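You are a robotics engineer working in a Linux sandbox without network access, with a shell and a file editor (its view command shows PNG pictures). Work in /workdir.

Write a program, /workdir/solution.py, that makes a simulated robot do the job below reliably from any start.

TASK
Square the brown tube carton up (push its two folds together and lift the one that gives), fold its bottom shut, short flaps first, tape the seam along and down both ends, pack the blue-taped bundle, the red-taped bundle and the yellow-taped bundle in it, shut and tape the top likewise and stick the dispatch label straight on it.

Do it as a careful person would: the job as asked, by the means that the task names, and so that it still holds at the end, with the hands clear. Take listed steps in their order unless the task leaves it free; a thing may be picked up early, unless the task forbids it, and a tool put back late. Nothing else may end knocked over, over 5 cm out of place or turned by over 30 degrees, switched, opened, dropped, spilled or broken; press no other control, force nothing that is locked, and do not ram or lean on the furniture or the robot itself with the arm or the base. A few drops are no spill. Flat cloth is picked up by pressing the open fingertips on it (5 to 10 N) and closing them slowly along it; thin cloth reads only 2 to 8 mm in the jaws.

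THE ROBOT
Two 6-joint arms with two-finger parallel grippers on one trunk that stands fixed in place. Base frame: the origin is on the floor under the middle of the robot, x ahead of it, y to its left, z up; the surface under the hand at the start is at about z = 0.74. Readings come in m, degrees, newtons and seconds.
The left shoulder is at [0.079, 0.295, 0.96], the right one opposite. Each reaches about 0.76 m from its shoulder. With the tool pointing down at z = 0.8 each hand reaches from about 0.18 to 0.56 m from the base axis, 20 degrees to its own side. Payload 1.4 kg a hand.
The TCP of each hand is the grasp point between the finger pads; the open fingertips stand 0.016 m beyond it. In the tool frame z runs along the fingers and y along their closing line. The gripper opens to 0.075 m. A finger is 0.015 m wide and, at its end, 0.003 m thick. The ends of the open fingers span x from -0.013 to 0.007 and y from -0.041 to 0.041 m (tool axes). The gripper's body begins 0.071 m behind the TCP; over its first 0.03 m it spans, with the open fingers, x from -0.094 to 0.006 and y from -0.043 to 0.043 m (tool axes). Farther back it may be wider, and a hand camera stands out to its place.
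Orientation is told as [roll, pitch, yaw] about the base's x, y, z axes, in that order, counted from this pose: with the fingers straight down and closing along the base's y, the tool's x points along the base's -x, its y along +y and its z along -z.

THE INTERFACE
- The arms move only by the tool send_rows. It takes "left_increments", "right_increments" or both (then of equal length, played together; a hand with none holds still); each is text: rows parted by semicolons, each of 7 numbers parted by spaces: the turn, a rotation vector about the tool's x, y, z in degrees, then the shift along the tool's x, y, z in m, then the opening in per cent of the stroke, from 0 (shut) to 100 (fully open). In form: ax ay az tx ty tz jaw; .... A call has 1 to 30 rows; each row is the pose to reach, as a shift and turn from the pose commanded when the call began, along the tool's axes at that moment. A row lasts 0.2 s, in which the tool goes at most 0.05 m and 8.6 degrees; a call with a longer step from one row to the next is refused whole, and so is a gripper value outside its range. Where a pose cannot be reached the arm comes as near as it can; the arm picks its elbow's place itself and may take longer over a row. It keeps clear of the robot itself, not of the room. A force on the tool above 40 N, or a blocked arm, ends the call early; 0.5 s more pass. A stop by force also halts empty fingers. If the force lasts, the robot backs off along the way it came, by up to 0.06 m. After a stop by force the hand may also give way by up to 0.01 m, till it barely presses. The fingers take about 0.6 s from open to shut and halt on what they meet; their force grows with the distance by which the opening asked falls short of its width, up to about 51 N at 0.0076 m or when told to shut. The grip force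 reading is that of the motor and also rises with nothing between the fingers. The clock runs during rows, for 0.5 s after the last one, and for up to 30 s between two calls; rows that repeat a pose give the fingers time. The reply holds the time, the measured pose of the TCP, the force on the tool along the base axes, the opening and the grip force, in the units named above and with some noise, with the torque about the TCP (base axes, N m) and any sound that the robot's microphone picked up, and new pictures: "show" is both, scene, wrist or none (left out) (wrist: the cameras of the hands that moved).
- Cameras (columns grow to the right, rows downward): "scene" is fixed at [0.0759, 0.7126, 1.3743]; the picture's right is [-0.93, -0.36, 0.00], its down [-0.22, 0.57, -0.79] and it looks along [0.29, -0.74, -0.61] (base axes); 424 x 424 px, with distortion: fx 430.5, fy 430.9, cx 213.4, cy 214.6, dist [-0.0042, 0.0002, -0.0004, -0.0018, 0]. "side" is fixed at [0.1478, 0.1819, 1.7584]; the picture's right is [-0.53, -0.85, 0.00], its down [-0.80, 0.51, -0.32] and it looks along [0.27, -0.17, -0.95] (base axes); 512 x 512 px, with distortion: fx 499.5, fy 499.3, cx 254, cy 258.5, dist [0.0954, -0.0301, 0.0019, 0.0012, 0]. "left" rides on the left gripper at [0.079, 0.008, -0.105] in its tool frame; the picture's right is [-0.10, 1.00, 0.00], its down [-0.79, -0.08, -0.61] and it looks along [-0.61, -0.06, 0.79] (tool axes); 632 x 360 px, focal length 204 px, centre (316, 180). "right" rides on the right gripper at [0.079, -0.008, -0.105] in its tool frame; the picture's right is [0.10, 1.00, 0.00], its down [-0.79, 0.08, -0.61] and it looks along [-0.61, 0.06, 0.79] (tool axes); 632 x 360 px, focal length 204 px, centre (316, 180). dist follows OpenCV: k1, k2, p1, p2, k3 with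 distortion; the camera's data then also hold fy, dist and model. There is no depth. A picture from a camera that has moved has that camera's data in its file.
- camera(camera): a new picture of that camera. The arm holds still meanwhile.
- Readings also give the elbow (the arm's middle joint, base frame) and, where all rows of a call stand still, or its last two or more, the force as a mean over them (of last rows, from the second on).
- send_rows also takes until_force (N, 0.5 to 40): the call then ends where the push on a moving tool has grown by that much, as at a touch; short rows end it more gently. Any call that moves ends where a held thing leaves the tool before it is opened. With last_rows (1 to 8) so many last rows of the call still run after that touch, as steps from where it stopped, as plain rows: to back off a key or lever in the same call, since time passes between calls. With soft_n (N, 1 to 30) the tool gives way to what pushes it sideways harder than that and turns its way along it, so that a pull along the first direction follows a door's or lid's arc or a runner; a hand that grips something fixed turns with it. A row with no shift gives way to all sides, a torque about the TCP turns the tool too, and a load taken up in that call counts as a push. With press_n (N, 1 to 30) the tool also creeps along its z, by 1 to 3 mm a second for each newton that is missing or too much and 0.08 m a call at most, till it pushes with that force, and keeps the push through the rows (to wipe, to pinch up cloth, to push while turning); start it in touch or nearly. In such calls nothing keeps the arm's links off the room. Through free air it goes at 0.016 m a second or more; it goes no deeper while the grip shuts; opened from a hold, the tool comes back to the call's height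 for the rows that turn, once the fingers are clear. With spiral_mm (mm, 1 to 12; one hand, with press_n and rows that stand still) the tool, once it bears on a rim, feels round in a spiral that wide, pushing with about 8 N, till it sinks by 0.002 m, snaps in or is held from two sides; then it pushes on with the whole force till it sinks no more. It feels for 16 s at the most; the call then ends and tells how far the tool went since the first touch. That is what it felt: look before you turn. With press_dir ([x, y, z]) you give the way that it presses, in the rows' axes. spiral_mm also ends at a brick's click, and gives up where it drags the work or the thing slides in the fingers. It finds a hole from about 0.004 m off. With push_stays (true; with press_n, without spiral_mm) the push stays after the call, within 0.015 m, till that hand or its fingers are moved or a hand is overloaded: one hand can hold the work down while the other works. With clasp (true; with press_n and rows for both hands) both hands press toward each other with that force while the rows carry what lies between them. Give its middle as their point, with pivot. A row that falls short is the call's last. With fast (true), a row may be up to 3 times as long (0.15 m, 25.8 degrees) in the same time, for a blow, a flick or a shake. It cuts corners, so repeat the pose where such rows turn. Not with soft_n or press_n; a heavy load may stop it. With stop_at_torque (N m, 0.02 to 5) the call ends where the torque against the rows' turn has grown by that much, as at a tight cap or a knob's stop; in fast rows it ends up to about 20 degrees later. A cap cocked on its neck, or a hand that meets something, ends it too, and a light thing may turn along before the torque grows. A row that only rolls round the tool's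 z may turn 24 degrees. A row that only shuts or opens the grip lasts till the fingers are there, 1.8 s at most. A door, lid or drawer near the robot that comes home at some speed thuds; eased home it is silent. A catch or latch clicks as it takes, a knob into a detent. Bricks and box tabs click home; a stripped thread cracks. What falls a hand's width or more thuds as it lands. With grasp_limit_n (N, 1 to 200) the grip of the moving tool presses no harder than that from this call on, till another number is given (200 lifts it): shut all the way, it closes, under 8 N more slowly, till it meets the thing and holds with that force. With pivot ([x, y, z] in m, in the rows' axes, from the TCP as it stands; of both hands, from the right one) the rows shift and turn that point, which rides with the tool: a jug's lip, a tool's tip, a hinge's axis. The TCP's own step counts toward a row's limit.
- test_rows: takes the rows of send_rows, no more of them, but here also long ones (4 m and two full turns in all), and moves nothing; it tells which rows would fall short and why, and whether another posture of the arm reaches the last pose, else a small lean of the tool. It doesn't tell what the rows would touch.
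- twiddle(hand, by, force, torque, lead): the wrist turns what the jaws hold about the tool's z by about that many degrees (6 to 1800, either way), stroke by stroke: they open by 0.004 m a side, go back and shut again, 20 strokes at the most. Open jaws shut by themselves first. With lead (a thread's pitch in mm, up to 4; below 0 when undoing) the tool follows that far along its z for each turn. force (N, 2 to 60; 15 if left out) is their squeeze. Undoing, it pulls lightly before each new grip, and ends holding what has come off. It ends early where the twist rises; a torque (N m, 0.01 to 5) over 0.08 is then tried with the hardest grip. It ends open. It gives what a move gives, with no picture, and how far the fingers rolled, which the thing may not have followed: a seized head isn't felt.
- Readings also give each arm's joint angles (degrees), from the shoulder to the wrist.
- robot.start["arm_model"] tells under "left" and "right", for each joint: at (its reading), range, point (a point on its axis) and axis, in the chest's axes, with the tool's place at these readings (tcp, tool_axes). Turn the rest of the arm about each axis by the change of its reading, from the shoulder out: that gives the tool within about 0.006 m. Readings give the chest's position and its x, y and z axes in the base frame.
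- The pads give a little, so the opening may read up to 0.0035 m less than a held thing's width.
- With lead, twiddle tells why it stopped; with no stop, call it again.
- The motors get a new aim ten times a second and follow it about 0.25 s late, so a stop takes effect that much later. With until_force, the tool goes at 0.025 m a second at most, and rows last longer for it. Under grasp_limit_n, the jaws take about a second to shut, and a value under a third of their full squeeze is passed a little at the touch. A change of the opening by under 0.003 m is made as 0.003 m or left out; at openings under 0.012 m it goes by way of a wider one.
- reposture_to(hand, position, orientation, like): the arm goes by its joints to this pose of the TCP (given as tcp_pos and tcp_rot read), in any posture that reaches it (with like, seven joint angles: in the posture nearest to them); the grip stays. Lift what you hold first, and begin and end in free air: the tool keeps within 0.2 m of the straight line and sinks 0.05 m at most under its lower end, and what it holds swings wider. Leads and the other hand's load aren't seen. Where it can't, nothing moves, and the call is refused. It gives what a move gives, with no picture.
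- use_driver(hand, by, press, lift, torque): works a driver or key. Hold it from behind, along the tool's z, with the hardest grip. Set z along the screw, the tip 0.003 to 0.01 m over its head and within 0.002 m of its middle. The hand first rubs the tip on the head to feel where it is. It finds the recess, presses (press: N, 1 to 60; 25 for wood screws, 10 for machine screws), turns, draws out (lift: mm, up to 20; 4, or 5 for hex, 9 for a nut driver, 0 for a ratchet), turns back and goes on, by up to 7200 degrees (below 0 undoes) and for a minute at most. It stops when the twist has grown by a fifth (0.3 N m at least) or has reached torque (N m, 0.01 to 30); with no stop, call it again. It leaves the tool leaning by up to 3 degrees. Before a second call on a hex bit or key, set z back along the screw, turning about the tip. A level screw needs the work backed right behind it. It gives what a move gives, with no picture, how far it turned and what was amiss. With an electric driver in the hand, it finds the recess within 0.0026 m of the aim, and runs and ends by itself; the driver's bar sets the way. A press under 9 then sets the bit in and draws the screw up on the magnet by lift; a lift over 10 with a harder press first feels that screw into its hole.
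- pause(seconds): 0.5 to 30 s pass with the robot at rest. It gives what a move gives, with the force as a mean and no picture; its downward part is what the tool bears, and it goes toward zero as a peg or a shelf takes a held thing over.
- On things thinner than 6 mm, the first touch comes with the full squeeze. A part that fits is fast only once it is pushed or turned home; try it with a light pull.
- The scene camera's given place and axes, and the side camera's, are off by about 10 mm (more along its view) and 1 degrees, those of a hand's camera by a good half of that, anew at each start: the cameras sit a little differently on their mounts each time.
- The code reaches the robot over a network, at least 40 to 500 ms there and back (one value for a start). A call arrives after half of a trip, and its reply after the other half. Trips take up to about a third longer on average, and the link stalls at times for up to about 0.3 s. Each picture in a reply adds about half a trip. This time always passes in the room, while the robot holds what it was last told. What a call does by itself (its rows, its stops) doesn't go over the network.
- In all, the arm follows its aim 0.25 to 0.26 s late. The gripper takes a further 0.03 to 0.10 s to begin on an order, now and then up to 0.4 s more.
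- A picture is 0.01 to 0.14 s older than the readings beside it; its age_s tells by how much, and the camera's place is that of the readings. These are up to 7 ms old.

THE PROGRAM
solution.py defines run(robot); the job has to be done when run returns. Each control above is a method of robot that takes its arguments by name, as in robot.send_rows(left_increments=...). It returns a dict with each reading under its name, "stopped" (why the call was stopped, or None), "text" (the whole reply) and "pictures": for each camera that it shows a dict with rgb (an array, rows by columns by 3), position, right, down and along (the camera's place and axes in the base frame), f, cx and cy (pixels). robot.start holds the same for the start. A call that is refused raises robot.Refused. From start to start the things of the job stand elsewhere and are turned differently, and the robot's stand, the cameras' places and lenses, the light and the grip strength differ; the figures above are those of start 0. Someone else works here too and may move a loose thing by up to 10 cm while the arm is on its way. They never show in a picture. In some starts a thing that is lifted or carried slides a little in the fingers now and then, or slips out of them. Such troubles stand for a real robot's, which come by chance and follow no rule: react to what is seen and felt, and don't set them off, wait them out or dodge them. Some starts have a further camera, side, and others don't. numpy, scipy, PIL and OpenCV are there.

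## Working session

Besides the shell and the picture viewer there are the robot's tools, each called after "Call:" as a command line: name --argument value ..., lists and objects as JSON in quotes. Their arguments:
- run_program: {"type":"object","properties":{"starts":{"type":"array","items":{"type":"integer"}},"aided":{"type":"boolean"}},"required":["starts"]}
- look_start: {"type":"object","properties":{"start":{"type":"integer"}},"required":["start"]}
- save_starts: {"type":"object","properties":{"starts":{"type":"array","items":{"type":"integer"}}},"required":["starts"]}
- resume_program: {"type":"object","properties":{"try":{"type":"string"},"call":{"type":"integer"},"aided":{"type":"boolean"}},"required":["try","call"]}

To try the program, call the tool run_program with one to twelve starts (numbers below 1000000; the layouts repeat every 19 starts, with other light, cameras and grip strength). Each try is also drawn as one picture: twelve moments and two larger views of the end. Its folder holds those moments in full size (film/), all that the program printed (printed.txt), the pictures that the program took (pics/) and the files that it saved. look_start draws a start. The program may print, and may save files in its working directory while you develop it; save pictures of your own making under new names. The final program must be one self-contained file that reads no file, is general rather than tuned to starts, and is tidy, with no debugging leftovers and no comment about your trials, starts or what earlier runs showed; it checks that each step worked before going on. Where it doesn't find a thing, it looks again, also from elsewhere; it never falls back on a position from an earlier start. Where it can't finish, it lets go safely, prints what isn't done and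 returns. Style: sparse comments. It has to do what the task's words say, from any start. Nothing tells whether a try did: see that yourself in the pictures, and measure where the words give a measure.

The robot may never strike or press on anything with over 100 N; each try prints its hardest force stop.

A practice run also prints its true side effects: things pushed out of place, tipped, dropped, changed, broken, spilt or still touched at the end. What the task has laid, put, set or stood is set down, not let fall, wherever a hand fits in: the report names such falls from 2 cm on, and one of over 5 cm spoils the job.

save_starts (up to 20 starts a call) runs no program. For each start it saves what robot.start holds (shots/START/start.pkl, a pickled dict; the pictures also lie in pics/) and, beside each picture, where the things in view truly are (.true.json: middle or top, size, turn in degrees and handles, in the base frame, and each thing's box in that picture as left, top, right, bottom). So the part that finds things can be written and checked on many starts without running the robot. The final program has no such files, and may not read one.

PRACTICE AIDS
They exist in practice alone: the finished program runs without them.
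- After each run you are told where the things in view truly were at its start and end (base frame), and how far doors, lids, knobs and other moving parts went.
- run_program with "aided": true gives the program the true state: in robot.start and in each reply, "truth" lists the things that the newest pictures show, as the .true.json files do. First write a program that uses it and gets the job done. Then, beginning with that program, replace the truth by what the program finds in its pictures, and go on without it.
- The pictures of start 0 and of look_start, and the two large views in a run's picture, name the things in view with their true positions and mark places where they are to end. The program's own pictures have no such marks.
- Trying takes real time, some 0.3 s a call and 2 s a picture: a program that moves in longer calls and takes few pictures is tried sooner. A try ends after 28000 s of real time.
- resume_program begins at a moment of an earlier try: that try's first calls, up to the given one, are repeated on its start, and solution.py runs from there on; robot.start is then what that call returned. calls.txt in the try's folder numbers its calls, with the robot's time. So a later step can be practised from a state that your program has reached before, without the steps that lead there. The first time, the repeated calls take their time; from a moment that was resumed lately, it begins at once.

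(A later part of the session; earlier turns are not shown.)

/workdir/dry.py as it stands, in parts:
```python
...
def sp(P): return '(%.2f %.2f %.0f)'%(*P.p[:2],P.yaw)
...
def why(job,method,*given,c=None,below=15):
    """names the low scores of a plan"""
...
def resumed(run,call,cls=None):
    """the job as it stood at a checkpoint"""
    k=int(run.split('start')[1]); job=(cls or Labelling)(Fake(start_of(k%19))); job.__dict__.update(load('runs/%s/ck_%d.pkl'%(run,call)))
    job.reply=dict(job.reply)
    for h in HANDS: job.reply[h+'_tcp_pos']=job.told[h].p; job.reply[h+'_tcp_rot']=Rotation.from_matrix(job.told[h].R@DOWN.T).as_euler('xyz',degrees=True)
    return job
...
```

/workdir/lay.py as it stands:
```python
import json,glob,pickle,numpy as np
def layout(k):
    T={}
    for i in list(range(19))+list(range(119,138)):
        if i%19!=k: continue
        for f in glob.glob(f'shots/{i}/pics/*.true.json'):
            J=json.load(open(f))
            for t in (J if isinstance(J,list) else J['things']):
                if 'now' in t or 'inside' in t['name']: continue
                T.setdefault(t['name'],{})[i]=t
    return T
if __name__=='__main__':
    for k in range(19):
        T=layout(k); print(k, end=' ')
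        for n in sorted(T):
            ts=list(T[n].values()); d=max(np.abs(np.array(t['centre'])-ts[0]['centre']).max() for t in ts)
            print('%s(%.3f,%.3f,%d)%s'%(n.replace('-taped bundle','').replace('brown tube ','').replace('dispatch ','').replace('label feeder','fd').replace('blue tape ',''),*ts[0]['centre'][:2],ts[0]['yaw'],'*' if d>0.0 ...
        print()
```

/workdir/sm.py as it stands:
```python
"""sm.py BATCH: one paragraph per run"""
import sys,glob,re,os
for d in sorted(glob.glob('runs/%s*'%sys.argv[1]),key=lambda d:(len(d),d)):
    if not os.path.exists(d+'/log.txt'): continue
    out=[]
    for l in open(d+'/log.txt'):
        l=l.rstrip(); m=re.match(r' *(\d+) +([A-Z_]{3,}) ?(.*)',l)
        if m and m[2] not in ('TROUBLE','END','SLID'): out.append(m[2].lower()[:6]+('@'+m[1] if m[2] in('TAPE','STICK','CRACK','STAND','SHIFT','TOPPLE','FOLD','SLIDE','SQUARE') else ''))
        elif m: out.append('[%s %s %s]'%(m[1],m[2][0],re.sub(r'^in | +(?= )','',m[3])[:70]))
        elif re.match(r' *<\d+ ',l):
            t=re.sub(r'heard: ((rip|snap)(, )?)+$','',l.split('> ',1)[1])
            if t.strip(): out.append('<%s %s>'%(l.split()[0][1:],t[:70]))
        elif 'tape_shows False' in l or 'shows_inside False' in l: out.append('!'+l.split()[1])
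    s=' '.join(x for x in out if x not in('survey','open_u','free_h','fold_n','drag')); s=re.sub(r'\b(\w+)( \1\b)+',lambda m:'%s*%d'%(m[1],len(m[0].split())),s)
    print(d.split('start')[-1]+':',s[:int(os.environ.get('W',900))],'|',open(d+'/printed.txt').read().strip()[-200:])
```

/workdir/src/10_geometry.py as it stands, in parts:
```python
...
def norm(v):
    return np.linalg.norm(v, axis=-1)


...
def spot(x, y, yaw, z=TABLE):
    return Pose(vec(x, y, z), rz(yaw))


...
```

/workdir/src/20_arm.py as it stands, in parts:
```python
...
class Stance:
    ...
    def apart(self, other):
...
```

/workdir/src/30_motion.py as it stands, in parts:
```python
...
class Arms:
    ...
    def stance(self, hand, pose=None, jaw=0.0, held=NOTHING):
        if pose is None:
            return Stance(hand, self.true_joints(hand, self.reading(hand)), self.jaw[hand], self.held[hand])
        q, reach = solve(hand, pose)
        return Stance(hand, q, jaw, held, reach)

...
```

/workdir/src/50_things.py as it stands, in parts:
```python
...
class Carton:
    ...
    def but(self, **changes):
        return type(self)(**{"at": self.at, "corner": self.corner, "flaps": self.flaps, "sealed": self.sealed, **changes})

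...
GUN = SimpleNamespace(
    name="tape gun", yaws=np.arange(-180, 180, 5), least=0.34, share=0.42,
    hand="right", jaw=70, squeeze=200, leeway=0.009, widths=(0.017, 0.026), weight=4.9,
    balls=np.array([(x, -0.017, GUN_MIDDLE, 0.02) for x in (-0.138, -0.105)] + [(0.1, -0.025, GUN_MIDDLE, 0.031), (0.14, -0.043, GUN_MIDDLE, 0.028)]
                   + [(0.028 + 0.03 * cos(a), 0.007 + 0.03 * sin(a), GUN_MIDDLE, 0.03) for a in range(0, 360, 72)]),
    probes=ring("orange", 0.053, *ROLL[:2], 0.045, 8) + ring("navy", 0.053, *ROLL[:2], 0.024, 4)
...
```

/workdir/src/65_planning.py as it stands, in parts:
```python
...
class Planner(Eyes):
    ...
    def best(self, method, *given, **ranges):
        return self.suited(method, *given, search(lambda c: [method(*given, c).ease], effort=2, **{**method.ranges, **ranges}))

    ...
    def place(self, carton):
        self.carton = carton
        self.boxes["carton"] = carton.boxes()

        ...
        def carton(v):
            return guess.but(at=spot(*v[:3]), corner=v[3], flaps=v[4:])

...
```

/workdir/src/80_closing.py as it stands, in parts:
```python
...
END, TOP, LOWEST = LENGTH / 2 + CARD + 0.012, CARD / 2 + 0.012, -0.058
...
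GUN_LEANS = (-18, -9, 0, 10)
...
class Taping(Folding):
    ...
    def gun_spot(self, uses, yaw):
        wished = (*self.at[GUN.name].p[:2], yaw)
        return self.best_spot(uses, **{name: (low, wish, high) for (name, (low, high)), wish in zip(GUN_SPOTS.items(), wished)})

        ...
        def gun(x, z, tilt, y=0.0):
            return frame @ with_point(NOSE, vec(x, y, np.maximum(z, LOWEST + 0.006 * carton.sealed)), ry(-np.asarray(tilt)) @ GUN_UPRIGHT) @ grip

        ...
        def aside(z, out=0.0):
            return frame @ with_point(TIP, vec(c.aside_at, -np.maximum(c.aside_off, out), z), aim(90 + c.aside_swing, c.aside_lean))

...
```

```bash
cd /workdir && cat dry.py; cat t3.py; ./rg 141_start41 250 283 230 "plan (haul|turn|wiel)|^ *[0-9]+ [LR]\[" | head -30; ./rg 141_start49 255 312 200 "plan (haul)|^ *[0-9]+ [LR]\[" | head -40
```

```text
"""offline: plans only, truth layouts"""
from lib import *
from lay import layout
GUNS={0:(0.343,-0.448,5),3:(0.772,-0.074,50),10:(0.343,-0.498,5),11:(0.736,-0.109,50),12:(0.343,-0.598,5),14:(0.343,-0.478,5),15:(0.493,-0.498,5),16:(0.493,-0.498,5),17:(0.393,-0.498,5)}
def world(k,cls):
    job=cls(Fake(start_of(k))); T={n:list(v.values())[0] for n,v in layout(k).items()}
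    g=T.get('blue tape gun'); g=(*g['centre'][:2],g['yaw']) if g else GUNS[k]; job.note(GUN,g); F=spot(g[0],g[1],g[2]-5)
    for b in BUNDLES: t=T[b.name.replace(' ','-taped ')]; job.note(b,(*t['centre'][:2],t['yaw']+90))
    t=T['dispatch label']; job.note(LABEL,(*t['centre'][:2],t['yaw']+90))
    t=T.get('leaflet'); L=spot(*t['centre'][:2],t['yaw']+90) if t and t['centre'][0]>0.3 else F.along(0.32,0.5); L=L.along(-0.096); job.note(LEAFLET,(*L.p[:2],L.yaw))
    job.table=Box(F,(-0.21,-0.23,-1),(0.42,0.82,1)); job.boxes['walls']=[Box(F,(0.4,-2,-1),(1,2,1)),Box(F,(-2,-2,-1),(2,-0.21,1))]
    cells=PLAN+UP*TABLE; m=np.uint8((job.table.distance(cells)<0.005)|(Box(F,(-0.6,0.82,-1),(0.42,1.4,1)).distance(cells)<0.005)&(PLAN[...,0]>0.19))
    job.footing=CELL*(cv2.distanceTransform(m,cv2.DIST_L2,3)-cv2.distanceTransform(1-m,cv2.DIST_L2,3))
    t=T['brown tube carton']; job.place(Lying(spot(*t['centre'][:2],t['yaw']),2)); return job
def cs(c): return ' '.join('%s=%.3g'%(k,v) for k,v in vars(c).items() if k!='ease')
def sp(P): return '(%.2f %.2f %.0f)'%(*P.p[:2],P.yaw)
def parked(job,out):
    for b in sorted(BUNDLES,key=lambda b:-norm(job.at[b.name].p-job.carton.at.p)):
        m=job.best(job.taking,job.at[b.name],b); goal=job.parking_place(b,m.grip)
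        if goal: job.note(b,(*goal.p[:2],goal.yaw)); out.append('%s %.0f l%.0f>%s'%(b.name[0],m.ease,m.c.lean,sp(goal)))
        else: out.append('%s stays %s'%(b.name[0],[int(np.min(x)) for x in job.parking(job.at[b.name],b,m.grip)]))
PARAMS=0
def why(job,method,*given,c=None,below=15):
    """names the low scores of a plan"""
    c=c or job.best(method,*given).c; found=[]; n=[0]; cls=type(job)
    def add(name,s):
        s=np.ravel(s)
        if s.min()<below: found.append('%d:%s@%d=%.0f'%(n[0],name,s.argmin(),s.min()))
    def ball(s,b,first=0):
        d=b.distance(s.centres[...,first:-3,:])-s.radii[first:-3]; return first+d.reshape(-1,d.shape[-1]).min(0).argmin()
    def ease(*st,beside=None,touch=(),avoid=(),without=()):
        n[0]+=1
        for o in (*st[1:],beside):
            if o: add('apart',st[0].apart(o))
        for s in st:
            h=s.hand[0].upper(); q=s.q-job.offset[s.hand]; lim=np.minimum(q-LOW,HIGH-q)
            add(h+'q%d'%(1+lim.reshape(-1,6).min(0).argmin()),5+3*lim.min(-1)); add(h+'reach',4+1500*s.reach)
            for name,g in job.boxes.items():
                if name not in ('carton',*without):
                    for i,b in enumerate(g): add('%s.%d-%s%d'%(h,ball(s,b),name.split()[0],i),s.gap(b))
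            for i,b in enumerate(avoid): add('%s.%d-avoid%d'%(h,ball(s,b),i),s.gap(b))
            for i,b in enumerate((TABLE_TOP,*touch)): add('%s.%d-%s'%(h,ball(s,b,FINGERS),'touch%d'%(i-1) if i else 'table'),s.gap(b,FINGERS))
        return cls.ease(job,*st,beside=beside,touch=touch,avoid=avoid,without=without)
    def room(box,without=()):
        n[0]+=1; keep=job.boxes
        for name,g in keep.items():
            if name not in ('carton',*without): job.boxes={name:g}; add('room-'+name.split()[0],cls.room(job,box))
        job.boxes=keep; return cls.room(job,box,without)
    def support(box): add('support',15+cls.support(job,box)); return cls.support(job,box)
    job.ease,job.room,job.support=ease,room,support
    try: m=method(*given,c)
    finally: del job.ease,job.room,job.support
    return '%s %.0f %s%s'%(method.__name__,np.min(m.ease),'[%s] '%cs(c) if PARAMS else '',' '.join(sorted(found,key=lambda f:float(f.split('=')[1]))[:4]))
def resumed(run,call,cls=None):
    """the job as it stood at a checkpoint"""
    k=int(run.split('start')[1]); job=(cls or Labelling)(Fake(start_of(k%19))); job.__dict__.update(load('runs/%s/ck_%d.pkl'%(run,call)))
    job.reply=dict(job.reply)
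    for h in HANDS: job.reply[h+'_tcp_pos']=job.told[h].p; job.reply[h+'_tcp_rot']=Rotation.from_matrix(job.told[h].R@DOWN.T).as_euler('xyz',degrees=True)
    return job
def views_of(job,path):
    out=[]
    for d in load(path):
        v=object.__new__(View); v.__dict__.update(d); out.append(job.develop(v))
    return out
from dry import *
from multiprocessing import Pool
class Dry(Labelling):
    def say(s,name,method,*given,**r):
        m=s.best(method,*given,**r); s.out.append('%s %.0f'%(name,m.ease))
        if m.ease<LOWEST: s.out.append('{'+why(s,method,*given,c=m.c)+'}')
        if m.ease<-7: raise Trouble('no room')
        return m
    def free_hands(s): raise KeyError('stuck')
    def slide(s,goal): s.say('slide'+sp(goal),s.sliding,s.carton,goal); s.place(s.carton.but(at=goal))
    def crack(s): s.say('crack',s.cracking,s.carton); s.cracked=True
    def square(s): s.say('sq',s.squaring,s.carton); s.place(s.carton.but(corner=88))
    def stand(s,hand,goal):
        s.say('stand'+hand[0]+sp(goal),s.standing,s.carton,hand,goal); s.place(Carton(goal,90,(0,0,0,5) if s.carton.sealed else (0,5,0,0),s.carton.sealed))
    def crease(s,k): s.say('cr',s.creasing,s.carton,k); s.bend(**{SIDES[k]:52})
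    def trap(s): s.say('trap',s.trapping,s.carton); s.bend(left=86,right=86,far=32)
    def roll_in(s,k,h): s.say('roll'+h[0],s.rolling,s.carton,k,h); s.bend(**{SIDES[k]:30})
    def haul(s,k,h,goal): s.say('haul%d%s'%(k,h[0])+sp(goal),s.hauling,s.carton,k,h,goal); s.place(s.carton.but(at=goal))
    def spread(s,k,h): s.say('spread%d'%k+h[0],s.spreading,s.carton,k,h); s.bend(**{SIDES[k]:-5})
    def flatten(s): s.say('flat',s.flattening,s.carton); s.bend(near=50,far=50)
    def turn_gun(s,goal): s.homes.setdefault(GUN.name,s.at[GUN.name]); s.say('gun'+sp(goal),s.turning,s.at[GUN.name],goal); s.note(GUN,(*goal.p[:2],goal.yaw))
    def lift(s,th,method,*g,**r): s.lean=s.say('lift',method,s.at[th.name],*g,**r).c.lean
    def lay_tape(s): s.say('tape',s.taping,s.carton,lean=s.lean); s.place(s.carton.but(flaps=SHUT)); s.strip_whole=True
    def topple(s): s.place(s.say('topple',s.toppling,s.carton).lying)
    def put_in(s,b,slot): s.say('take',s.taking,s.at[b.name],b,lean=(0,0,0)); slot or s.say('pack',s.packing,s.carton); s.packed.append(b.name); del s.boxes[b.name]
    def take_label(s,hand,m): s.say('label'+hand[0],s.labelling,s.carton,hand); return True
    def lay_label(s,hand,m): s.label='laid'
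    def wipe(s,place): s.say('wipe',s.wiping,s.carton,max(HANDS,key=lambda h:s.best(s.wiping,s.carton,h,place).ease),place); s.label='rubbed down'
    def rest(s,*a): pass
    def stick(s): s.label,s.label_grip,s.deeper="on feeder",{},0; s.persist(lambda: s.label=="rubbed down",s.advance_label,8)
def one(k):
    t=time.time(); job=world(k,Dry); job.out=[]; parked(job,[])
    try:
        job.square_up(); job.stand_up(); job.close(); job.turn_over(); job.stand_up(job.packing); job.pack(); job.close(); job.stick(); job.finish()
    except KeyError: job.out.append('STUCK')
    o=job.out
    if SHORT: o=[x for x in o if x[0]=='{' or x=='STUCK' or '(' in x and SHORT<2 or float(x.split()[-1])<6]
    return '%d: '%k+' '.join(o)+' %.0fs'%(time.time()-t)
import os
LOWEST=int(os.environ.get('LOW',0)); SHORT=int(os.environ.get('SHORT',2))
if __name__=='__main__':
    for s in Pool(2).imap(one,[int(a) for a in sys.argv[1:]] or range(19)): print(s,flush=True)
 251 inspect True C(0.387 0.141 113.0) c90 f[85 29 85 26] share [0.95] n 697 true(0.317 0.110 0.871 -67.0)
 251 taped False 
 251 plan hauling -7 [lean=74.1 along=0.088] 0.2s
 251 plan hauling -7 [lean=74.1 along=0.088] 0.2s
 251 plan hauling -7 [lean=64.7 along=0.0769] 0.2s
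 251 plan hauling -8 [lean=86.9 along=0.0467] 0.2s
 251 plan taping -77 [lean=12 astride_at=0.0605 astride_swing=-0.661 astride_lean=37.4 aside_at=-0.0284 aside_off=0.0224 aside_swing=19.8 aside_lean=19.8] 1.5s
 251 plan flattening 21 [along=0.0129 left_swing=70.2 right_swing=9.76 left_lean=33.2 right_lean=61.6] 0.2s
 251 spot (0.534 0.055 155.7) 17 9.6s
 251 HAUL 3 left (0.534 0.055 155.7) t=466
 251 plan hauling 17 [lean=74.5 along=0.0943] 0.2s
 252 L[303 246 980.5] f[0.1 0.1 -0.2] r1 w29.6 
 256 inspect True C(0.387 0.141 113.0) c90 f[85 30 86 25] share [0.94] n 718 true(0.317 0.110 0.871 -67.0)
 257 L[403 249 977.0] f[1.3 -1.2 -0.9] r5 w29.6 
 258 L[403 249 975.9] f[0.3 -0.8 -0.7] r1 w2.7 
 259 L[404 249 975.1] f[0.9 -0.8 -0.5] r2 w2.7 
 260 L[463 128 959.4] f[1.3 0. -3.] r6 w2.7 car(508 -19 871 -24) bb49 lb88
 261 L[464 130 959.5] f[0.6 0.1 -2.8] r4 w2.7 
 264 inspect True C(0.535 0.056 155.9) c91 f[84 29 86 50] share [0.9] n 593 true(0.508 -0.019 0.871 -24.0)
 265 L[474 148 975.2] f[-0.7 -0.1 0.1] r1 w2.7 bb26 fb27 lb84
 266 L[473 148 974.8] f[-0.3 -0.2 0.1] r1 w22.7 
 267 L[432 159 987.8] f[-3.7 1. 1.2] r3 w22.7 
 270 inspect True C(0.536 0.057 156.0) c90 f[85 29 86 26] share [0.92] n 616 true(0.508 -0.017 0.871 -24.0)
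 270 taped False 
 270 plan hauling 31 [lean=79.8 along=0.1] 0.2s
 270 plan hauling -135 [lean=10 along=0.03] 0.2s
 270 plan hauling 31 [lean=78.6 along=0.1] 0.2s
 270 plan hauling -353 [lean=10 along=0.03] 0.2s
 270 plan taping 12 [lean=5.46 astride_at=0.0619 astride_swing=0.987 astride_lean=45.5 aside_at=0.0093 aside_off=0.0219 aside_swing=40.3 aside_lean=49.5] 1.4s
 270 plan flattening 19 [along=0.0223 left_swing=72.5 right_swing=16.7 left_lean=37.3 right_lean=59.1] 0.2s
 255 L[388 114 960.1] f[-0.4 -0.6 -2.8] r4 w2.8 
 258 inspect True C(0.471 0.047 162.0) c91 f[84 28 83 49] share [0.82] n 578 true(0.448 -0.042 0.871 -20.0)
 259 L[393 133 975.2] f[1.8 -0.8 -1.4] r4 w2.8 car(445 -42 872 -20) bb28 lb84
 260 L[394 133 975.4] f[0.9 -0.4 -0.8] r1 w22.6 
 261 L[352 135 993.2] f[-1. 0.1 0.2] r3 w22.6 
 264 inspect True C(0.470 0.047 161.7) c91 f[84 28 85 31] share [0.87] n 657 true(0.445 -0.042 0.871 -20.0)
 264 taped False 
 264 plan hauling 20 [lean=75.3 along=0.0952] 0.2s
 264 plan hauling -26 [lean=10 along=0.03] 0.2s
 264 plan hauling 18 [lean=77.4 along=0.0925] 0.2s
 264 plan hauling -267 [lean=10 along=0.03] 0.2s
 264 plan taping 33 [lean=-2.7 astride_at=0.0624 astride_swing=-3.28 astride_lean=49.9 aside_at=0.00796 aside_off=0.0203 aside_swing=18.8 aside_lean=47.7] 1.5s
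 264 plan flattening 26 [along=0.00556 left_swing=14.8 right_swing=0.0348 left_lean=49.2 right_lean=48.1] 0.2s
 264 FLATTEN t=503
 264 plan flattening 26 [along=0.00556 left_swing=14.8 right_swing=0.0348 left_lean=49.2 right_lean=48.1] 0.2s
 265 L[352 136 993.6] f[-1.2 0.1 0.2] r1 w0.0 
 271 inspect True C(0.470 0.046 162.2) c90 f[84 27 84 27] share [0.89] n 752 true(0.445 -0.042 0.871 -20.0)
 273 L[486 118 985.0] f[-0.1 0.3 0.5] r10 w0.0 R[442 -21 985.8] f[-0.8 -1.1 1.8] r3 w0.0 bb48 bt4 fb48 lb87 rb87
 277 inspect True C(0.472 0.046 162.0) c90 f[84 48 84 48] share [0.9] n 689 true(0.446 -0.042 0.871 -20.0)
 277 taped False 
 277 plan hauling 21 [lean=75.8 along=0.1] 0.2s
 277 plan hauling -19 [lean=10 along=0.03] 0.2s
 277 plan hauling 11 [lean=66.6 along=0.1] 0.2s
 277 plan hauling -326 [lean=10 along=0.03] 0.2s
 277 plan taping 32 [lean=-1.98 astride_at=0.0625 astride_swing=-2.48 astride_lean=49.5 aside_at=0.00516 aside_off=0.0207 aside_swing=19.4 aside_lean=47.8] 1.5s
 277 plan flattening 40 [along=0.000574 left_swing=15.1 right_swing=14.1 left_lean=50.5 right_lean=50] 0.2s
 277 TAPE t=529
 277 plan taping -11 [lean=-18 astride_at=0.0603 astride_swing=-0.512 astride_lean=43 aside_at=0.0102 aside_off=0.0201 aside_swing=31 aside_lean=34.7] 0.8s
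 277 plan taping 26 [lean=-9 astride_at=0.0622 astride_swing=-2.16 astride_lean=49.6 aside_at=0.00743 aside_off=0.0204 aside_swing=24.2 aside_lean=45.7] 0.8s
 277 plan taping 33 [lean=0 astride_at=0.0628 astride_swing=-1.33 astride_lean=49.7 aside_at=0.00369 aside_off=0.0202 aside_swing=21.8 aside_lean=48.2] 0.8s
 277 plan taping 33 [lean=10 astride_at=0.0613 astride_swing=-2.72 astride_lean=48.5 aside_at=0.00739 aside_off=0.02 aside_swing=18.7 aside_lean=48.2] 0.8s
 277 plan wielding -82 [lean=-18] 0.0s
 277 spot (0.610 -0.167 68.0) 15 5.1s
 277 plan turning 15 [along=-0.0947 lean=49.4] 0.1s
 277 TURN_GUN (0.610 -0.167 68.0) t=529
 277 plan turning 15 [along=-0.0947 lean=49.4] 0.1s
 279 R[443 -21 988.2] f[-0.3 -0.6 0.9] r2 w53.0 
 287 check tape gun False (0.737 -0.090 51.3) true(0.736 -0.109 0.769 50.0)
 287 plan turning 14 [along=-0.0953 lean=49.5] 0.2s
 291 check tape gun True (0.739 -0.089 52.9) true(0.736 -0.109 0.769 50.0)
```

```bash
cd /workdir && sed -n 140,197p src/10_geometry.py; ls runs/141_start41/ck_2*; cat > p.py <<'EOF'
from dry import *
job=resumed('141_start41',251)
print(sp(job.carton.at), {k:sp(v) for k,v in job.at.items()})
keep=job.carton
for s in [(0.534,0.055,155.7),(0.50,0.05,160),(0.47,0.047,162),(0.47,0.07,165),(0.45,0.05,162)]:
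    at=spot(*s); c=keep.but(at=at,flaps=(85,50,85,50))
    job.place(keep)
    h=why(job,job.hauling,keep,3,'left',at)
    t=why(job,job.taping,c)
    job.place(c)
    later=[job.best(job.taping,c,lean=l).ease for l in GUN_LEANS]
    g=job.at[GUN.name]
    goal,e=job.gun_spot(lambda goal:[(job.turning,g,goal),(job.wielding,goal,later)],65)
    print(s,'|',h,'|',t,'|',np.round(later),sp(goal),round(float(e)),'|',why(job,job.turning,g,goal),'|',why(job,job.wielding,goal,later),flush=True)
EOF
./py p.py
```

```text
def stacked(poses):
    return Pose([pose.p for pose in poses], [pose.R for pose in poses])


def nudge(values):
    return Pose(values[:3], from_rotvec(values[3:6]))


class Box:
    def __init__(self, pose, low, high):
        self.pose, self.half = pose.along(*np.add(low, high) / 2), np.subtract(high, low) / 2

    def distance(self, points):
        """From points, which run along their last axis but one, to the box; negative inside."""
        x, y, z = (points[..., k] - np.float32(self.pose.p[..., k, None]) for k in range(3))
        R, half = np.float32(self.pose.R)[..., None], np.float32(self.half)
        a, b, c = (np.abs(x * R[..., 0, k, :] + y * R[..., 1, k, :] + z * R[..., 2, k, :]) - half[k] for k in range(3))
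        outside = np.sqrt(np.maximum(a, 0) ** 2 + np.maximum(b, 0) ** 2 + np.maximum(c, 0) ** 2)
        return outside + np.minimum(np.maximum(np.maximum(a, b), c), 0)

    def points(self, count=(2, 2, 2)):
        grid = vec(*np.meshgrid(*[np.linspace(-h, h, n) if n > 1 else [0] for h, n in zip(self.half, count)])).reshape(-1, 3)
        return self.pose.p[..., None, :] + grid @ flip(self.pose.R)

    def hit(self, origin, rays):
        """How far each ray gets before it enters the box."""
        start, rays = self.pose.inv() @ origin, rays @ self.pose.R + 1e-9
        a, b = (-self.half - start) / rays, (self.half - start) / rays
        near, far = np.minimum(a, b).max(-1), np.maximum(a, b).min(-1)
        return np.where((near < far) & (near > 0), near, np.inf)


def spans(ranges):
    """A range is (low, wished, high[, weight]) or a fixed value. Gives the free ones' columns, and a way to name values."""
    free = {name: (*r, 4.0)[:4] for name, r in ranges.items() if isinstance(r, tuple)}
    return *np.array(list(free.values()), float).T, lambda values: SimpleNamespace(**{**ranges, **dict(zip(free, values))})


def search(score, enough=25.0, effort=1, **ranges):
    """Values whose scores are all good and that stay near the wished ones."""
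    low, wished, high, weight, named = spans(ranges)
    rng = np.random.default_rng(1)
    count = 40 * len(low) * effort
    trials = np.vstack([np.clip(wished, low, high), rng.uniform(low, high, (2 * count, len(low)))])
    kept = np.zeros((0, len(low) + 2))
    for step in range(5 + 2 * effort):
        scores = np.array([np.broadcast_to(part, len(trials)) for part in score(named(trials.T))])
        worth = np.where(scores > 0, -enough * np.expm1(-2 * np.abs(scores) / enough), 3 * scores).sum(0)
        worth -= (2 * (trials - wished) / (high - low + 1e-9)) ** 2 @ weight
        kept = np.vstack([kept, np.column_stack([trials, scores.min(0), worth])])
        kept = kept[np.argsort(-kept[:, -1])[:count // 10]]
        a, b, c = kept[rng.integers(len(kept), size=(3, count)), :-2]
        noise = rng.normal(size=a.shape) * (high - low) * 0.12 * 0.7 ** step
        trials = np.clip(a + 0.5 * (b - c) + noise * (rng.random(a.shape) < 0.5), low, high)
    best = named(kept[0, :-2])
    best.ease = kept[0, -2]
    return best
runs/141_start41/ck_203.pkl
runs/141_start41/ck_215.pkl
runs/141_start41/ck_235.pkl
runs/141_start41/ck_251.pkl
runs/141_start41/ck_270.pkl
runs/141_start41/ck_283.pkl
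runs/141_start41/ck_290.pkl
runs/141_start41/ck_299.pkl
(0.39 0.14 113) {'carton': '(0.48 0.20 -42)', 'tape gun': '(0.77 -0.07 49)', 'blue bundle': '(0.20 0.70 175)', 'red bundle': '(0.32 0.75 173)', 'yellow bundle': '(0.23 0.52 59)', 'label': '(0.75 0.22 45)', 'leaflet': '(0.53 0.47 42)'}
(0.534, 0.055, 155.7) | hauling 17 4:support@0=8 | taping 17  | [-60. -23.   7.  19.] (0.63 -0.16 61) -10 | turning 2 1:Rreach@0=0 1:R.20-table@1=10 | wielding -10 1:Rq6@0=-8 1:Rreach@0=-6
(0.5, 0.05, 160) | hauling 4 4:support@0=-6 1:L.11-avoid0@3=13 2:L.24-trunk2@1=14 | taping 26  | [-37.   1.  25.  26.] (0.62 -0.15 65) 0 | turning 7 1:Rreach@0=4 1:R.20-table@1=10 | wielding 0 1:Rq6@0=2 1:Rreach@0=4
(0.47, 0.047, 162) | hauling -23 4:support@0=-33 2:L.24-trunk2@1=-5 1:L.11-avoid0@3=15 | taping 32  | [-9. 27. 33. 25.] (0.62 -0.13 69) 9 | turning 10 1:Rreach@0=6 1:R.20-table@1=10 | wielding 9 1:Rreach@0=11 1:Rq6@0=12
(0.47, 0.07, 165) | hauling -9 4:support@0=-19 2:L.24-trunk2@1=5 1:L.11-avoid0@3=11 | taping 32  | [-32.   6.  32.  26.] (0.61 -0.13 68) 5 | turning 9 1:Rreach@0=5 1:R.20-table@1=10 | wielding 5 1:Rq6@0=6 1:Rreach@0=9
(0.45, 0.05, 162) | hauling -35 4:support@0=-45 2:L.24-trunk2@1=-13 | taping 34  | [12. 28. 33. 25.] (0.61 -0.11 72) 15 | turning 11 1:Rreach@0=6 1:R.20-table@1=10 | wielding 15 
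```

```bash
cd /workdir && cat > p.py <<'EOF'
from dry import *
for run,call in (('141_start41',343),('141_start49',312),('141_start49',674),('141_start38',608),('141_start39',296),('141_start46',373),('141_start36',304)):
    job=resumed(run,call)
    m=job.best(job.taping,job.carton)
    print(run,why(job,job.taping,job.carton,c=m.c))
    held=job.held['right']
    L=job.stance('left',m.aside(0.0))
    out=[]
    for x,z,t in [(0.1,TOP,35),(0.109,TOP,35),(0.118,TOP+0.004,32),(0.133,TOP+0.002,32),(END+0.008,0.004,30),(END+0.008,-0.012,30),(END,-0.026,30),(END,LOWEST,30)]:
        R=job.stance('right',m.gun(x,z,t),29,held)
        d=norm(R.centres[:,None]-L.centres[None])-R.radii[:,None]-L.radii[None]
        i,j=np.unravel_index(d.argmin(),d.shape); out.append('%.0f(%d-%d)'%(R.apart(L),i,j))
    print('   ',' '.join(out), len(L.radii))
EOF
./py p.py
```

```text
141_start41 taping -0 1:Rreach@0=-0 2:apart@4=9
    10(21-29) 5(21-29) -2(21-30) -14(21-30) -25(21-30) -21(21-30) -10(21-30) 11(21-30) 33
141_start49 taping 18 
    31(23-16) 35(21-30) 29(21-30) 26(21-30) 28(21-30) 33(21-30) 38(21-31) 38(21-31) 33
141_start49 taping 17 
    28(23-16) 34(23-16) 35(21-30) 33(21-31) 27(21-31) 31(21-31) 40(21-31) 49(21-32) 33
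141_start38 taping 11 2:R.33-trunk1@3=12 2:apart@3=13
    15(23-16) 18(21-30) 8(21-30) 1(21-30) 2(21-30) 9(21-30) 12(21-31) 13(21-31) 33
141_start39 taping 25 
    35(23-16) 41(23-16) 41(21-30) 40(21-30) 43(21-30) 48(21-31) 47(21-31) 48(21-31) 33
141_start46 taping 20 
    29(23-16) 35(23-16) 42(23-16) 44(21-30) 47(21-30) 51(21-30) 55(21-31) 56(21-31) 33
141_start36 taping 30 
    33(23-16) 39(23-16) 46(24-16) 55(24-16) 55(21-30) 56(21-30) 60(21-30) 70(21-30) 33
```

```bash
cd /workdir && W=1500 python3 sm.py 141 | grep -E "^(38|47|52|40|35|45|49)" | cut -c1-1500
```

```text
35: park*3 slide@102 crack@117 square@144 stand@163 crease <184 the left wrist leant on something, up to 6 N> <185 the left wrist leant on something, up to 4 N> spread crease trap roll_i haul flatte tape@284 turn_g lay_ta topple@380 stand@396 put_in*3 crease*2 trap roll_i haul flatte tape@582 lay_ta [662 T lay_tape: the tape does not run along the seam and down both ends] tape@671 lay_ta stick@746 take_l lay_la wipe finish turn_g [810 E t=1342 cpu=143 MB=266] | 
38: park*3 slide@102 crack@117 slide@146 slide@160 slide@173 crack@186 <194 stopped in row 6 (right hand): the force on the tool passed its limit > [194 T move: a move was cut short (stopped in row 6 (right hand): the for] crack@204 square@232 stand@251 [259 T stand: the flap is not in the fingers] slide@268 slide@288 slide@301 crack@314 <333 stopped in row 3 (right hand): the held thing left the tool; the comma> square@339 <351 left hand out of reach, approached as far as the arm can: row 12 (row > [351 T move: a move was cut short (out of reach)] slide@369 slide@389 crack@402 <423 stopped in row 3 (right hand): the held thing left the tool; the comma> square@429 stand@450 crease <471 the left wrist leant on something, up to 9 N> <472 the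 left wrist leant on something, up to 7 N> spread crease trap roll_i haul flatte tape@581 turn_g lay_ta <653 right hand out of reach, approached as far as the arm can: row 3 (row > [653 T move: a move was cut short (out of reach)] <657 right hand out of reach, approached as far as the arm can: row 1 (row > [657 T move: a move was cut short (out of reach)] slide@682 topple@696 stand@718 put_in*3 spread crease*2 trap roll_i haul flatte haul tape@951 lay_ta <994 left hand out of reach, approached as far as the arm can: row 7 (row 7> [994 T move: a move was cut short (out of reach)] <996 left hand out of reach, approached as far as the arm can: row 3 (row 3> [996 T move: a move was cut short (out of reach)] tape@1015 lay_ta <1053 left hand out o
40: park*3 slide@111 crack@126 square@152 stand@171 crease <193 the left wrist leant on something, up to 7 N> <194 the left wrist leant on something, up to 4 N> crease [203 T crease: the carton is not where it was] crease trap roll_i haul flatte tape@292 turn_g lay_ta [387 T lay_tape: the tape does not run along the seam and down both ends] tape@397 lay_ta slide@472 topple@486 stand@502 put_in*3 crease*2 trap roll_i haul flatte tape@711 lay_ta stick@791 take_l lay_la wipe finish turn_g [855 E t=1501 cpu=161 MB=275] | 
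45: park*3 slide@105 crack@120 square@145 stand@164 crease <185 the left wrist leant on something, up to 6 N> <186 the left wrist leant on something, up to 5 N> crease trap roll_i haul flatte tape@270 turn_g lay_ta topple@366 stand@382 put_in*3 crease*2 trap roll_i haul flatte tape@567 lay_ta [649 T lay_tape: the tape does not run along the seam and down both ends] tape@658 lay_ta stick@732 take_l lay_la wipe finish turn_g [797 E t=1501 cpu=141 MB=259] | 
47: park*3 <95 stopped in row 15 (left hand): the held thing left the tool; the comma> [95 T move: a move was cut short (stopped in row 15 (left hand): the hel] park slide@126 crack@142 square@171 stand@191 crease*2 trap roll_i haul flatte tape@307 lay_ta slide@387 topple@401 stand@423 put_in*3 crease*2 trap roll_i haul flatte tape@604 lay_ta stick@685 take_l <695 stopped in row 1 (right hand): the force on the tool passed its limit > [695 T take_label: a move was cut short (stopped in row 1 (right hand): the f] take_l lay_la wipe finish [754 E t=1244 cpu=148 MB=258] | 
49: park*3 slide@84 slide@99 slide@112 crack@125 square@151 stand@171 crease*2 trap roll_i haul flatte tape@277 turn_g lay_ta slide@380 topple@394 stand@410 put_in*3 <490 the left forearm leant on something, up to 5 N> <491 the left forearm leant on something, up to 5 N> crease [501 T crease: a short flap has caught on a long one] spread*2 crease*2 haul trap roll_i haul flatte tape@663 lay_ta stick@742 slide@742 take_l lay_la wipe finish turn_g [821 E t=1561 cpu=184 MB=262] | 
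52: park*2 [77 T check_grip: the red bundle has slid in the fingers] park*2 slide@130 crack@146 slide@172 slide@186 crack@199 <219 stopped in row 7 (right hand): the held thing left the tool; the comma> square@226 stand@247 crease*2 trap roll_i haul flatte tape@365 turn_g lay_ta slide@461 topple@475 stand@497 put_in <540 the left forearm leant on something, up to 5 N> put_in*2 spread crease <611 the left wrist leant on something, up to 4 N> crease trap roll_i haul flatte tape@706 lay_ta stick@785 take_l lay_la wipe finish turn_g [850 E t=1355 cpu=165 MB=272] | 
```

```bash
cd /workdir && cat src/70_opening.py | sed -n 75,273p
```

```text
        places = ((-0.085, 0.008), (0.105, 0.011)) if lying else ((0.09, carton.height + 0.002), (-0.09, carton.height + 0.002))
        turns = aim(c.left_yaw - carton.at.yaw, c.left_lean), aim(c.right_yaw - carton.at.yaw, c.right_lean)
        tips = {hand: carton.at.blend(goal, column(0, 0.25, 0.5, 0.75, 1)) @ with_point(TIP, vec(x, along, z), R)
                for hand, (x, z), along, R in zip(HANDS, places, (c.left_along, c.right_along), turns)}
        on_way, clear = carton.at.blend(goal, column(0.25, 0.5, 0.75, 1)), 0.04 + lying * WIDTH * sin(carton.corner)
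        ease = least(self.ease(*[self.stance(hand, tips[hand].moved(z=column(clear, 0, 0, 0, 0))) for hand in HANDS]),
                     15 * lying + self.room(FLAT.boxes(on_way)[0] if lying else carton.but(at=on_way).bulk()),
                     15 + self.support(Box(on_way, (-0.12, -0.07, 0), (0.12, 0.07, 0))))
        return SimpleNamespace(ease=ease, tips=tips, clear=clear, ready={hand: (tips[hand].listed()[0].moved(z=clear), 0) for hand in HANDS})

    def slide(self, goal):
        """Both hands press on the flat or shut carton and draw it along."""
        m, before = self.prepare(self.sliding, goal), self.carton
        down, pull = (9.0, 4.0) if self.packed else (4.0, 2.2 if isinstance(before, Lying) else 1.4)
        ends = {hand: m.tips[hand].listed() for hand in HANDS}
        self.move(0.05, **{hand: [ends[hand][0].moved(z=0.005), pushing(hand, ends[hand][0], -down * UP)] for hand in HANDS})
        self.move(0.05, 15, **{hand: pushing(hand, m.tips[hand], pull * unit(ends[hand][-1].p - ends[hand][0].p) - down * UP) for hand in HANDS})
        self.move(0.06, **{hand: [ends[hand][-1], ends[hand][-1].moved(z=m.clear + 0.01)] for hand in HANDS})
        self.place(before.but(at=goal))
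        self.review(HANDS, before, *self.guesses())
        self.cracked &= self.carton.corner > 6

    @plan(end=EITHER, pin_at=(-0.07, 0.005, 0.01), pin_turn=(-36, 0, 36, 3), pin_tilt=(7, 9, 10), camera=EITHER, swing=(-30, 0, 30), lean=(36, 44, 54))
    def cracking(self, carton, c):
        at, end, camera = carton.at, sign(c.end), sign(c.camera)
        R = at.R @ rx(-end * c.pin_tilt) @ aim(90 * end + c.pin_turn)
        pin = with_point(vec(0.007, 0, 0.016), at @ vec(c.pin_at, end * FLAP_EDGE, 0), R)
        out = toward(at, y=end)
        finger = TIP - vec(0, camera * 0.2 * STROKE, 0)
        R = at.R @ aim(180 + c.swing, c.lean, 90 * camera)
        angles = column(1, 3, 6, 10, 15, 20, 25, 30)
        lift = with_point(finger, on_wall(at, angles, 0.148, along=end * 0.103) - 0.002 * UP, R)
        inward = np.minimum(angles, 4)
        force = toward(at, -inward * cos(angles) - 2 * sin(angles), 0, 2 * cos(angles) - inward * sin(angles))
        beside = with_point(finger, on_wall(at, column(0, 0, 15, 30), column(0.195, 0.14, 0.14, 0.14), along=end * 0.103), R)
        risen = carton.but(corner=30)
        left = self.stance("left", Pose(pin.p + out * column(0.015, -0.012, -0.012, -0.012)[..., None], pin.R))
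        ease = least(self.ease(left, self.stance("right", beside, 40)), self.ease(left, touch=risen.boxes()) + 8,
                     self.room(Box(at, (-0.124, -0.131, 0), (0.284, 0.131, 0.1))), 15 + self.support(Box(at, (-0.12, -0.07, 0), (0.12, 0.07, 0))))
        start = with_point(finger, at @ vec(0.295, end * 0.103, 0.001), R)
        return SimpleNamespace(ease=ease, pin=pin, out=out, lift=lift, force=force, finger=finger, start=start,
                               ready={"left": (Pose(pin.p + 0.012 * out + 0.035 * UP, pin.R), 0), "right": (start.moved(z=0.03), 40)})

    def crack(self):
        """The left fingertip pins the rim of the lower flap, which stands out a little, while the right lifts the fold."""
        m = self.prepare(self.cracking)
        outside = Pose(m.pin.p + 0.01 * m.out, m.pin.R)
        higher = self.feel_table(left=outside, right=m.start)
        level, near = outside.moved(z=higher["left"] + self.pin_height), vec(0.004, 0.004, 0.0012)
        self.exact(near, left=level, right=m.start.moved(z=higher["right"] + 0.0035))
        for inward in (0.007, 0.013, 0.019):
            self.exact(near, left=Pose(level.p - inward * m.out, level.R))
        pinned = Pose(self.tool("left").p - 0.003 * UP, m.pin.R)
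        pushed = m.out * min(0.0, (pinned.p - m.pin.p) @ m.out + 0.004)
        self.move(0.04, left=pushing("left", pinned.moved(z=-0.002), -3 * UP - 0.3 * m.out))
        rim = self.tool("left").p[2] - outside.p[2] - higher["left"]
        self.pin_height += -0.0015 if rim > 0.005 else 0.0008
        if rim > 0.005:
            self.move(0.05, left=[pinned, m.ready["left"][0]])
            raise Trouble("the fingertip has missed the flap's rim")
        self.move(0.05, left=pushing("left", pinned, -11 * UP - 0.5 * m.out))
        for inward in (0.012, 0.024):
            self.exact(near, right=m.start.moved(*pushed + toward(self.carton.at, -inward, 0, higher["right"] + 0.0025)))
        self.move(0.03, right=pushing("right", m.lift.moved(*pushed + higher["right"] * UP), m.force, m.finger))
        self.move(0.05, left=[pinned, Pose(pinned.p + 0.015 * m.out + 0.012 * UP, pinned.R), m.ready["left"][0].moved(z=0.03)])
        at = self.carton.at.moved(*pushed)
        away = toward(at, 1)
        top = self.tool("right")
        self.move(0.05, right=[Pose(top.p + 0.03 * away - 0.035 * UP, top.R), m.start.moved(z=0.012), m.start.moved(z=0.05)])
        self.place(self.carton.but(at=at, corner=6))
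        self.cracked, self.right_error = True, higher["right"]
        self.review(HANDS)

    @plan(left_tilt=(-25, 0, 25), left_camera=EITHER, right_tilt=(-25, 0, 25), right_camera=EITHER, lean=(25, 30, 35))
    def squaring(self, carton, c):
        at, camera = carton.at, sign(c.right_camera)

        def left(angle, out=0.0):
            R = at.R @ rx(c.left_tilt) @ aim(0, np.interp(angle, (50, 100), (31, 58)), 90 * sign(c.left_camera))
            return with_point(TIP, at @ (FOLD - vec(out, 0, 0)), R)

        R, finger = at.R @ rx(c.right_tilt) @ aim(180, c.lean, 90 * camera), TIP - vec(0, camera * FORK * STROKE / 200, 0)

        def right(angle, out=0.0):
            deep = np.interp(angle, (60, 110), (0.013, 0.022))
            slope = np.maximum(angle, 90 - c.lean)
            fold = on_wall(at, angle, WIDTH, CARD / 2) + (0.002 + self.right_error) * UP
            return with_point(finger, fold + toward(at, out - deep * cos(slope), 0, -deep * sin(slope)), R)

        angles, outs = column(5, 30, 60, 90, 115), column(0.02, 0, 0, 0, 0)
        ease = least(self.ease(self.stance("left", left(angles, outs)), self.stance("right", right(angles, outs), FORK)),
                     self.ease(self.stance("left", left(115).along(z=-0.08))), self.ease(self.stance("right", right(135), FORK)),
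                     self.room(Box(at, (-0.124, -0.131, 0), (0.28, 0.131, 0.1))), self.room(Box(at, (-0.24, -0.131, 0.05), (0.2, 0.131, 0.167))))
        angle = np.maximum(carton.corner, 5)
        return SimpleNamespace(ease=ease, left=left, right=right, finger=finger,
                               ready={"left": (left(angle, 0.018).moved(z=0.03), 0), "right": (right(angle, 0.025).moved(z=0.03), FORK)})

    def square(self):
        """The hands push the two folds together while the right one, forked over its fold, rises; bent well past square, the tube stays so."""
        m = self.prepare(self.squaring)
        at, first = self.carton.at, max(self.carton.corner, 5)
        self.exact(0.002, left=m.left(first, 0.006).moved(z=0.006), right=m.right(first, 0.018))
        self.move(0.05, left=pushing("left", m.left(first, 0.006), -6 * UP))
        at = at.along(-0.006)
        m = self.squaring(self.carton.but(at=at), m.c)
        angles = column(first, first, *np.arange(first, 90, 5), 90, 95, 100, 105, 110, 115, 118)
        push = np.interp(angles, (15, 30, 45, 60, 80, 90, 118), (12, 9.5, 7.5, 5, 3, 2.5, 1))
        push[:2] *= column(0.25, 0.65)
        right = m.right(angles)
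        line = unit(at @ FOLD - right @ m.finger) * push[..., None] + UP * np.interp(angles, (80, 100, 118), (0.5, 0, -3))[..., None]
        backing = -line * vec(0.8, 0.8, 0) - UP * np.interp(angles, (30, 80), (6, 2))[..., None]
        lefts, rights = pushing("left", m.left(angles), backing).listed(), pushing("right", right, line, m.finger).listed()
        half, self.cracked = max(3, int((angles < 48).sum())), False
        try:
            self.move(0.04, left=lefts[:half], right=rights[:half])
            between = (self.tool("right") @ m.finger - self.tool("left") @ TIP) - (right.listed()[half - 1] @ m.finger - at @ FOLD)
            if between @ toward(at, 1) > 0.025:
                raise Trouble("the tube has stayed flat")
            self.move(0.04, left=lefts[half:], right=rights[half:])
        except Trouble:
            self.settle(*HANDS)
            reached = angles[norm(right.p - self.tool("right").p).argmin()]
            self.move(0.05, right=[m.right(np.linspace(reached, first, 6), 0.008), m.right(first, 0.04), m.right(first, 0.04).moved(z=0.03)])
            raise
        self.move(0.04, right=pushing("right", m.right(118), -4 * UP))
        self.move(0.1, left=m.left(115).along(z=-0.08))
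        self.place(self.carton.but(at=at, corner=122))
        self.rest("left")
        angles, down = column(122, 126, 130, 135, 135, 135, 125, 115, 105, 95), column(4, 4, 4, 4, 5, 5, 2.5, 2, 1.5, 0)
        self.move(0.05, right=[pushing("right", m.right(angles), toward(at, 0, 0, -down)), m.right(95, 0.03).moved(z=0.05)])
        self.place(self.carton.but(corner=88))
        self.review(HANDS, *self.guesses())

    def open_up(self):
        x, y, yaw = *self.carton.at.p[:2], self.carton.at.yaw
        begun = self.carton.corner > 15 or self.cracked

        def uses(carton):
            return [(self.squaring, carton)] + ([] if begun else [(self.cracking, carton), (self.grasping, carton.but(corner=88), "right")])

        if self.well_placed(uses, -6 if begun else 12, self.sliding, self.slide, x=(0.25, x, 0.6), y=(-0.25, y, 0.35), yaw=(yaw - 50, yaw, yaw + 50)):
            self.square() if begun else self.crack()

    def square_up(self):
        self.persist(lambda: self.carton.corner > 68, self.open_up, 10)

    # ------------------------------------------------------------ standing it up

    def upper_pinch(self, carton, bend, c):
        return pinch(carton.flap(1, -bend), c.along, FLAP - 0.035, sign(c.facing), c.lean)

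    @plan(facing=EITHER, lean=(-20, 25, 70, 2), along=(-0.06, 0, 0.06, 2), bend=(5, 15, 25))
    def grasping(self, carton, hand, c):
        first = self.upper_pinch(carton, c.bend, c)
        arm = self.stance(hand, first.along(z=column(-0.05, 0)), 70)
        ease = least(self.ease(arm, touch=[carton.leaf(1, -c.bend)]), 8 + self.ease(arm, avoid=[carton.leaf(k) for k in (0, 2, 3)]))
        return SimpleNamespace(ease=ease, first=first)

    @plan(**grasping.ranges, last=(70, 85, 90))
    def standing(self, carton, hand, goal, c):
        goal = goal.turned(rz(180.0 * (np.abs(wrap(goal.yaw - carton.at.yaw - 30)) > 90)))
        grasp = self.grasping(carton, hand, c)
        grip, half = carton.frame.inv() @ self.upper_pinch(carton, 0, c), CARD + WIDTH / 2 * sin(carton.corner)
        foot, end = (carton.frame @ Pose((0, -half, -carton.height), rx(-90))), goal.along(y=-half)

        def tilted(foot, tilt):
            return foot @ Pose(R=rx(90 - tilt)) @ Pose((0, half, carton.height))

        share = column(*np.linspace(0, 1, 7))
        frames = tilted(foot.blend(end, share).moved(z=0.03), c.bend + share * (c.last - 5 - c.bend))
        tilts = c.last - 10 + column(0, 0.5, 1) * (100 - c.last)
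        hinge = carton.frame.inv() @ carton.flap(1, 0)
        landing = tilted(end, tilts) @ hinge.turned(ry(-(tilts - np.minimum(tilts, c.last)))) @ (hinge.inv() @ grip)
        final = tilted(end, 90) @ hinge.turned(ry(c.last - 90)) @ (hinge.inv() @ grip)
        bulk = Box(frames, (-0.13, -half, -carton.height), (0.13, half, FLAP))
        ease = least(grasp.ease, self.ease(self.stance(hand, frames @ grip)), self.ease(self.stance(hand, landing)), self.room(bulk),
                     25 + self.support(Carton(goal).bulk()), self.ease(self.stance(hand, final.along(z=-0.05), 50)))
        return SimpleNamespace(ease=ease, first=grasp.first, carry=frames @ grip, landing=landing, final=final,
                               ready={hand: (grasp.first.along(z=-0.055), 70)})

    def stand(self, hand, goal):
        """Pinches the upper flap, swings the carton upright just clear of the table, and sets it down."""
        m = self.prepare(self.standing, hand, goal)
        lying = self.carton
        self.move(0.05, **{hand: m.first.moved(z=-0.012)})
        self.move(0.05, jaw={hand: 0}, **{hand: [m.first] * 3})
        if not 0.001 < self.width(hand) < 0.006:
            self.grip(hand, 60)
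            raise Trouble("the flap is not in the fingers")
        upright = Carton(goal, min(lying.corner, 90), OPEN, lying.sealed)
        try:
            self.move(0.08, 25, **{hand: pushing(hand, m.carry, UP)})
            self.move(0.05, **{hand: m.landing})
            self.grip(hand, 50)
            self.move(0.06, **{hand: m.final.along(z=-0.05)})
        except Trouble:
            self.withdraw()
        self.place(upright)
        self.review([hand], lying)
```

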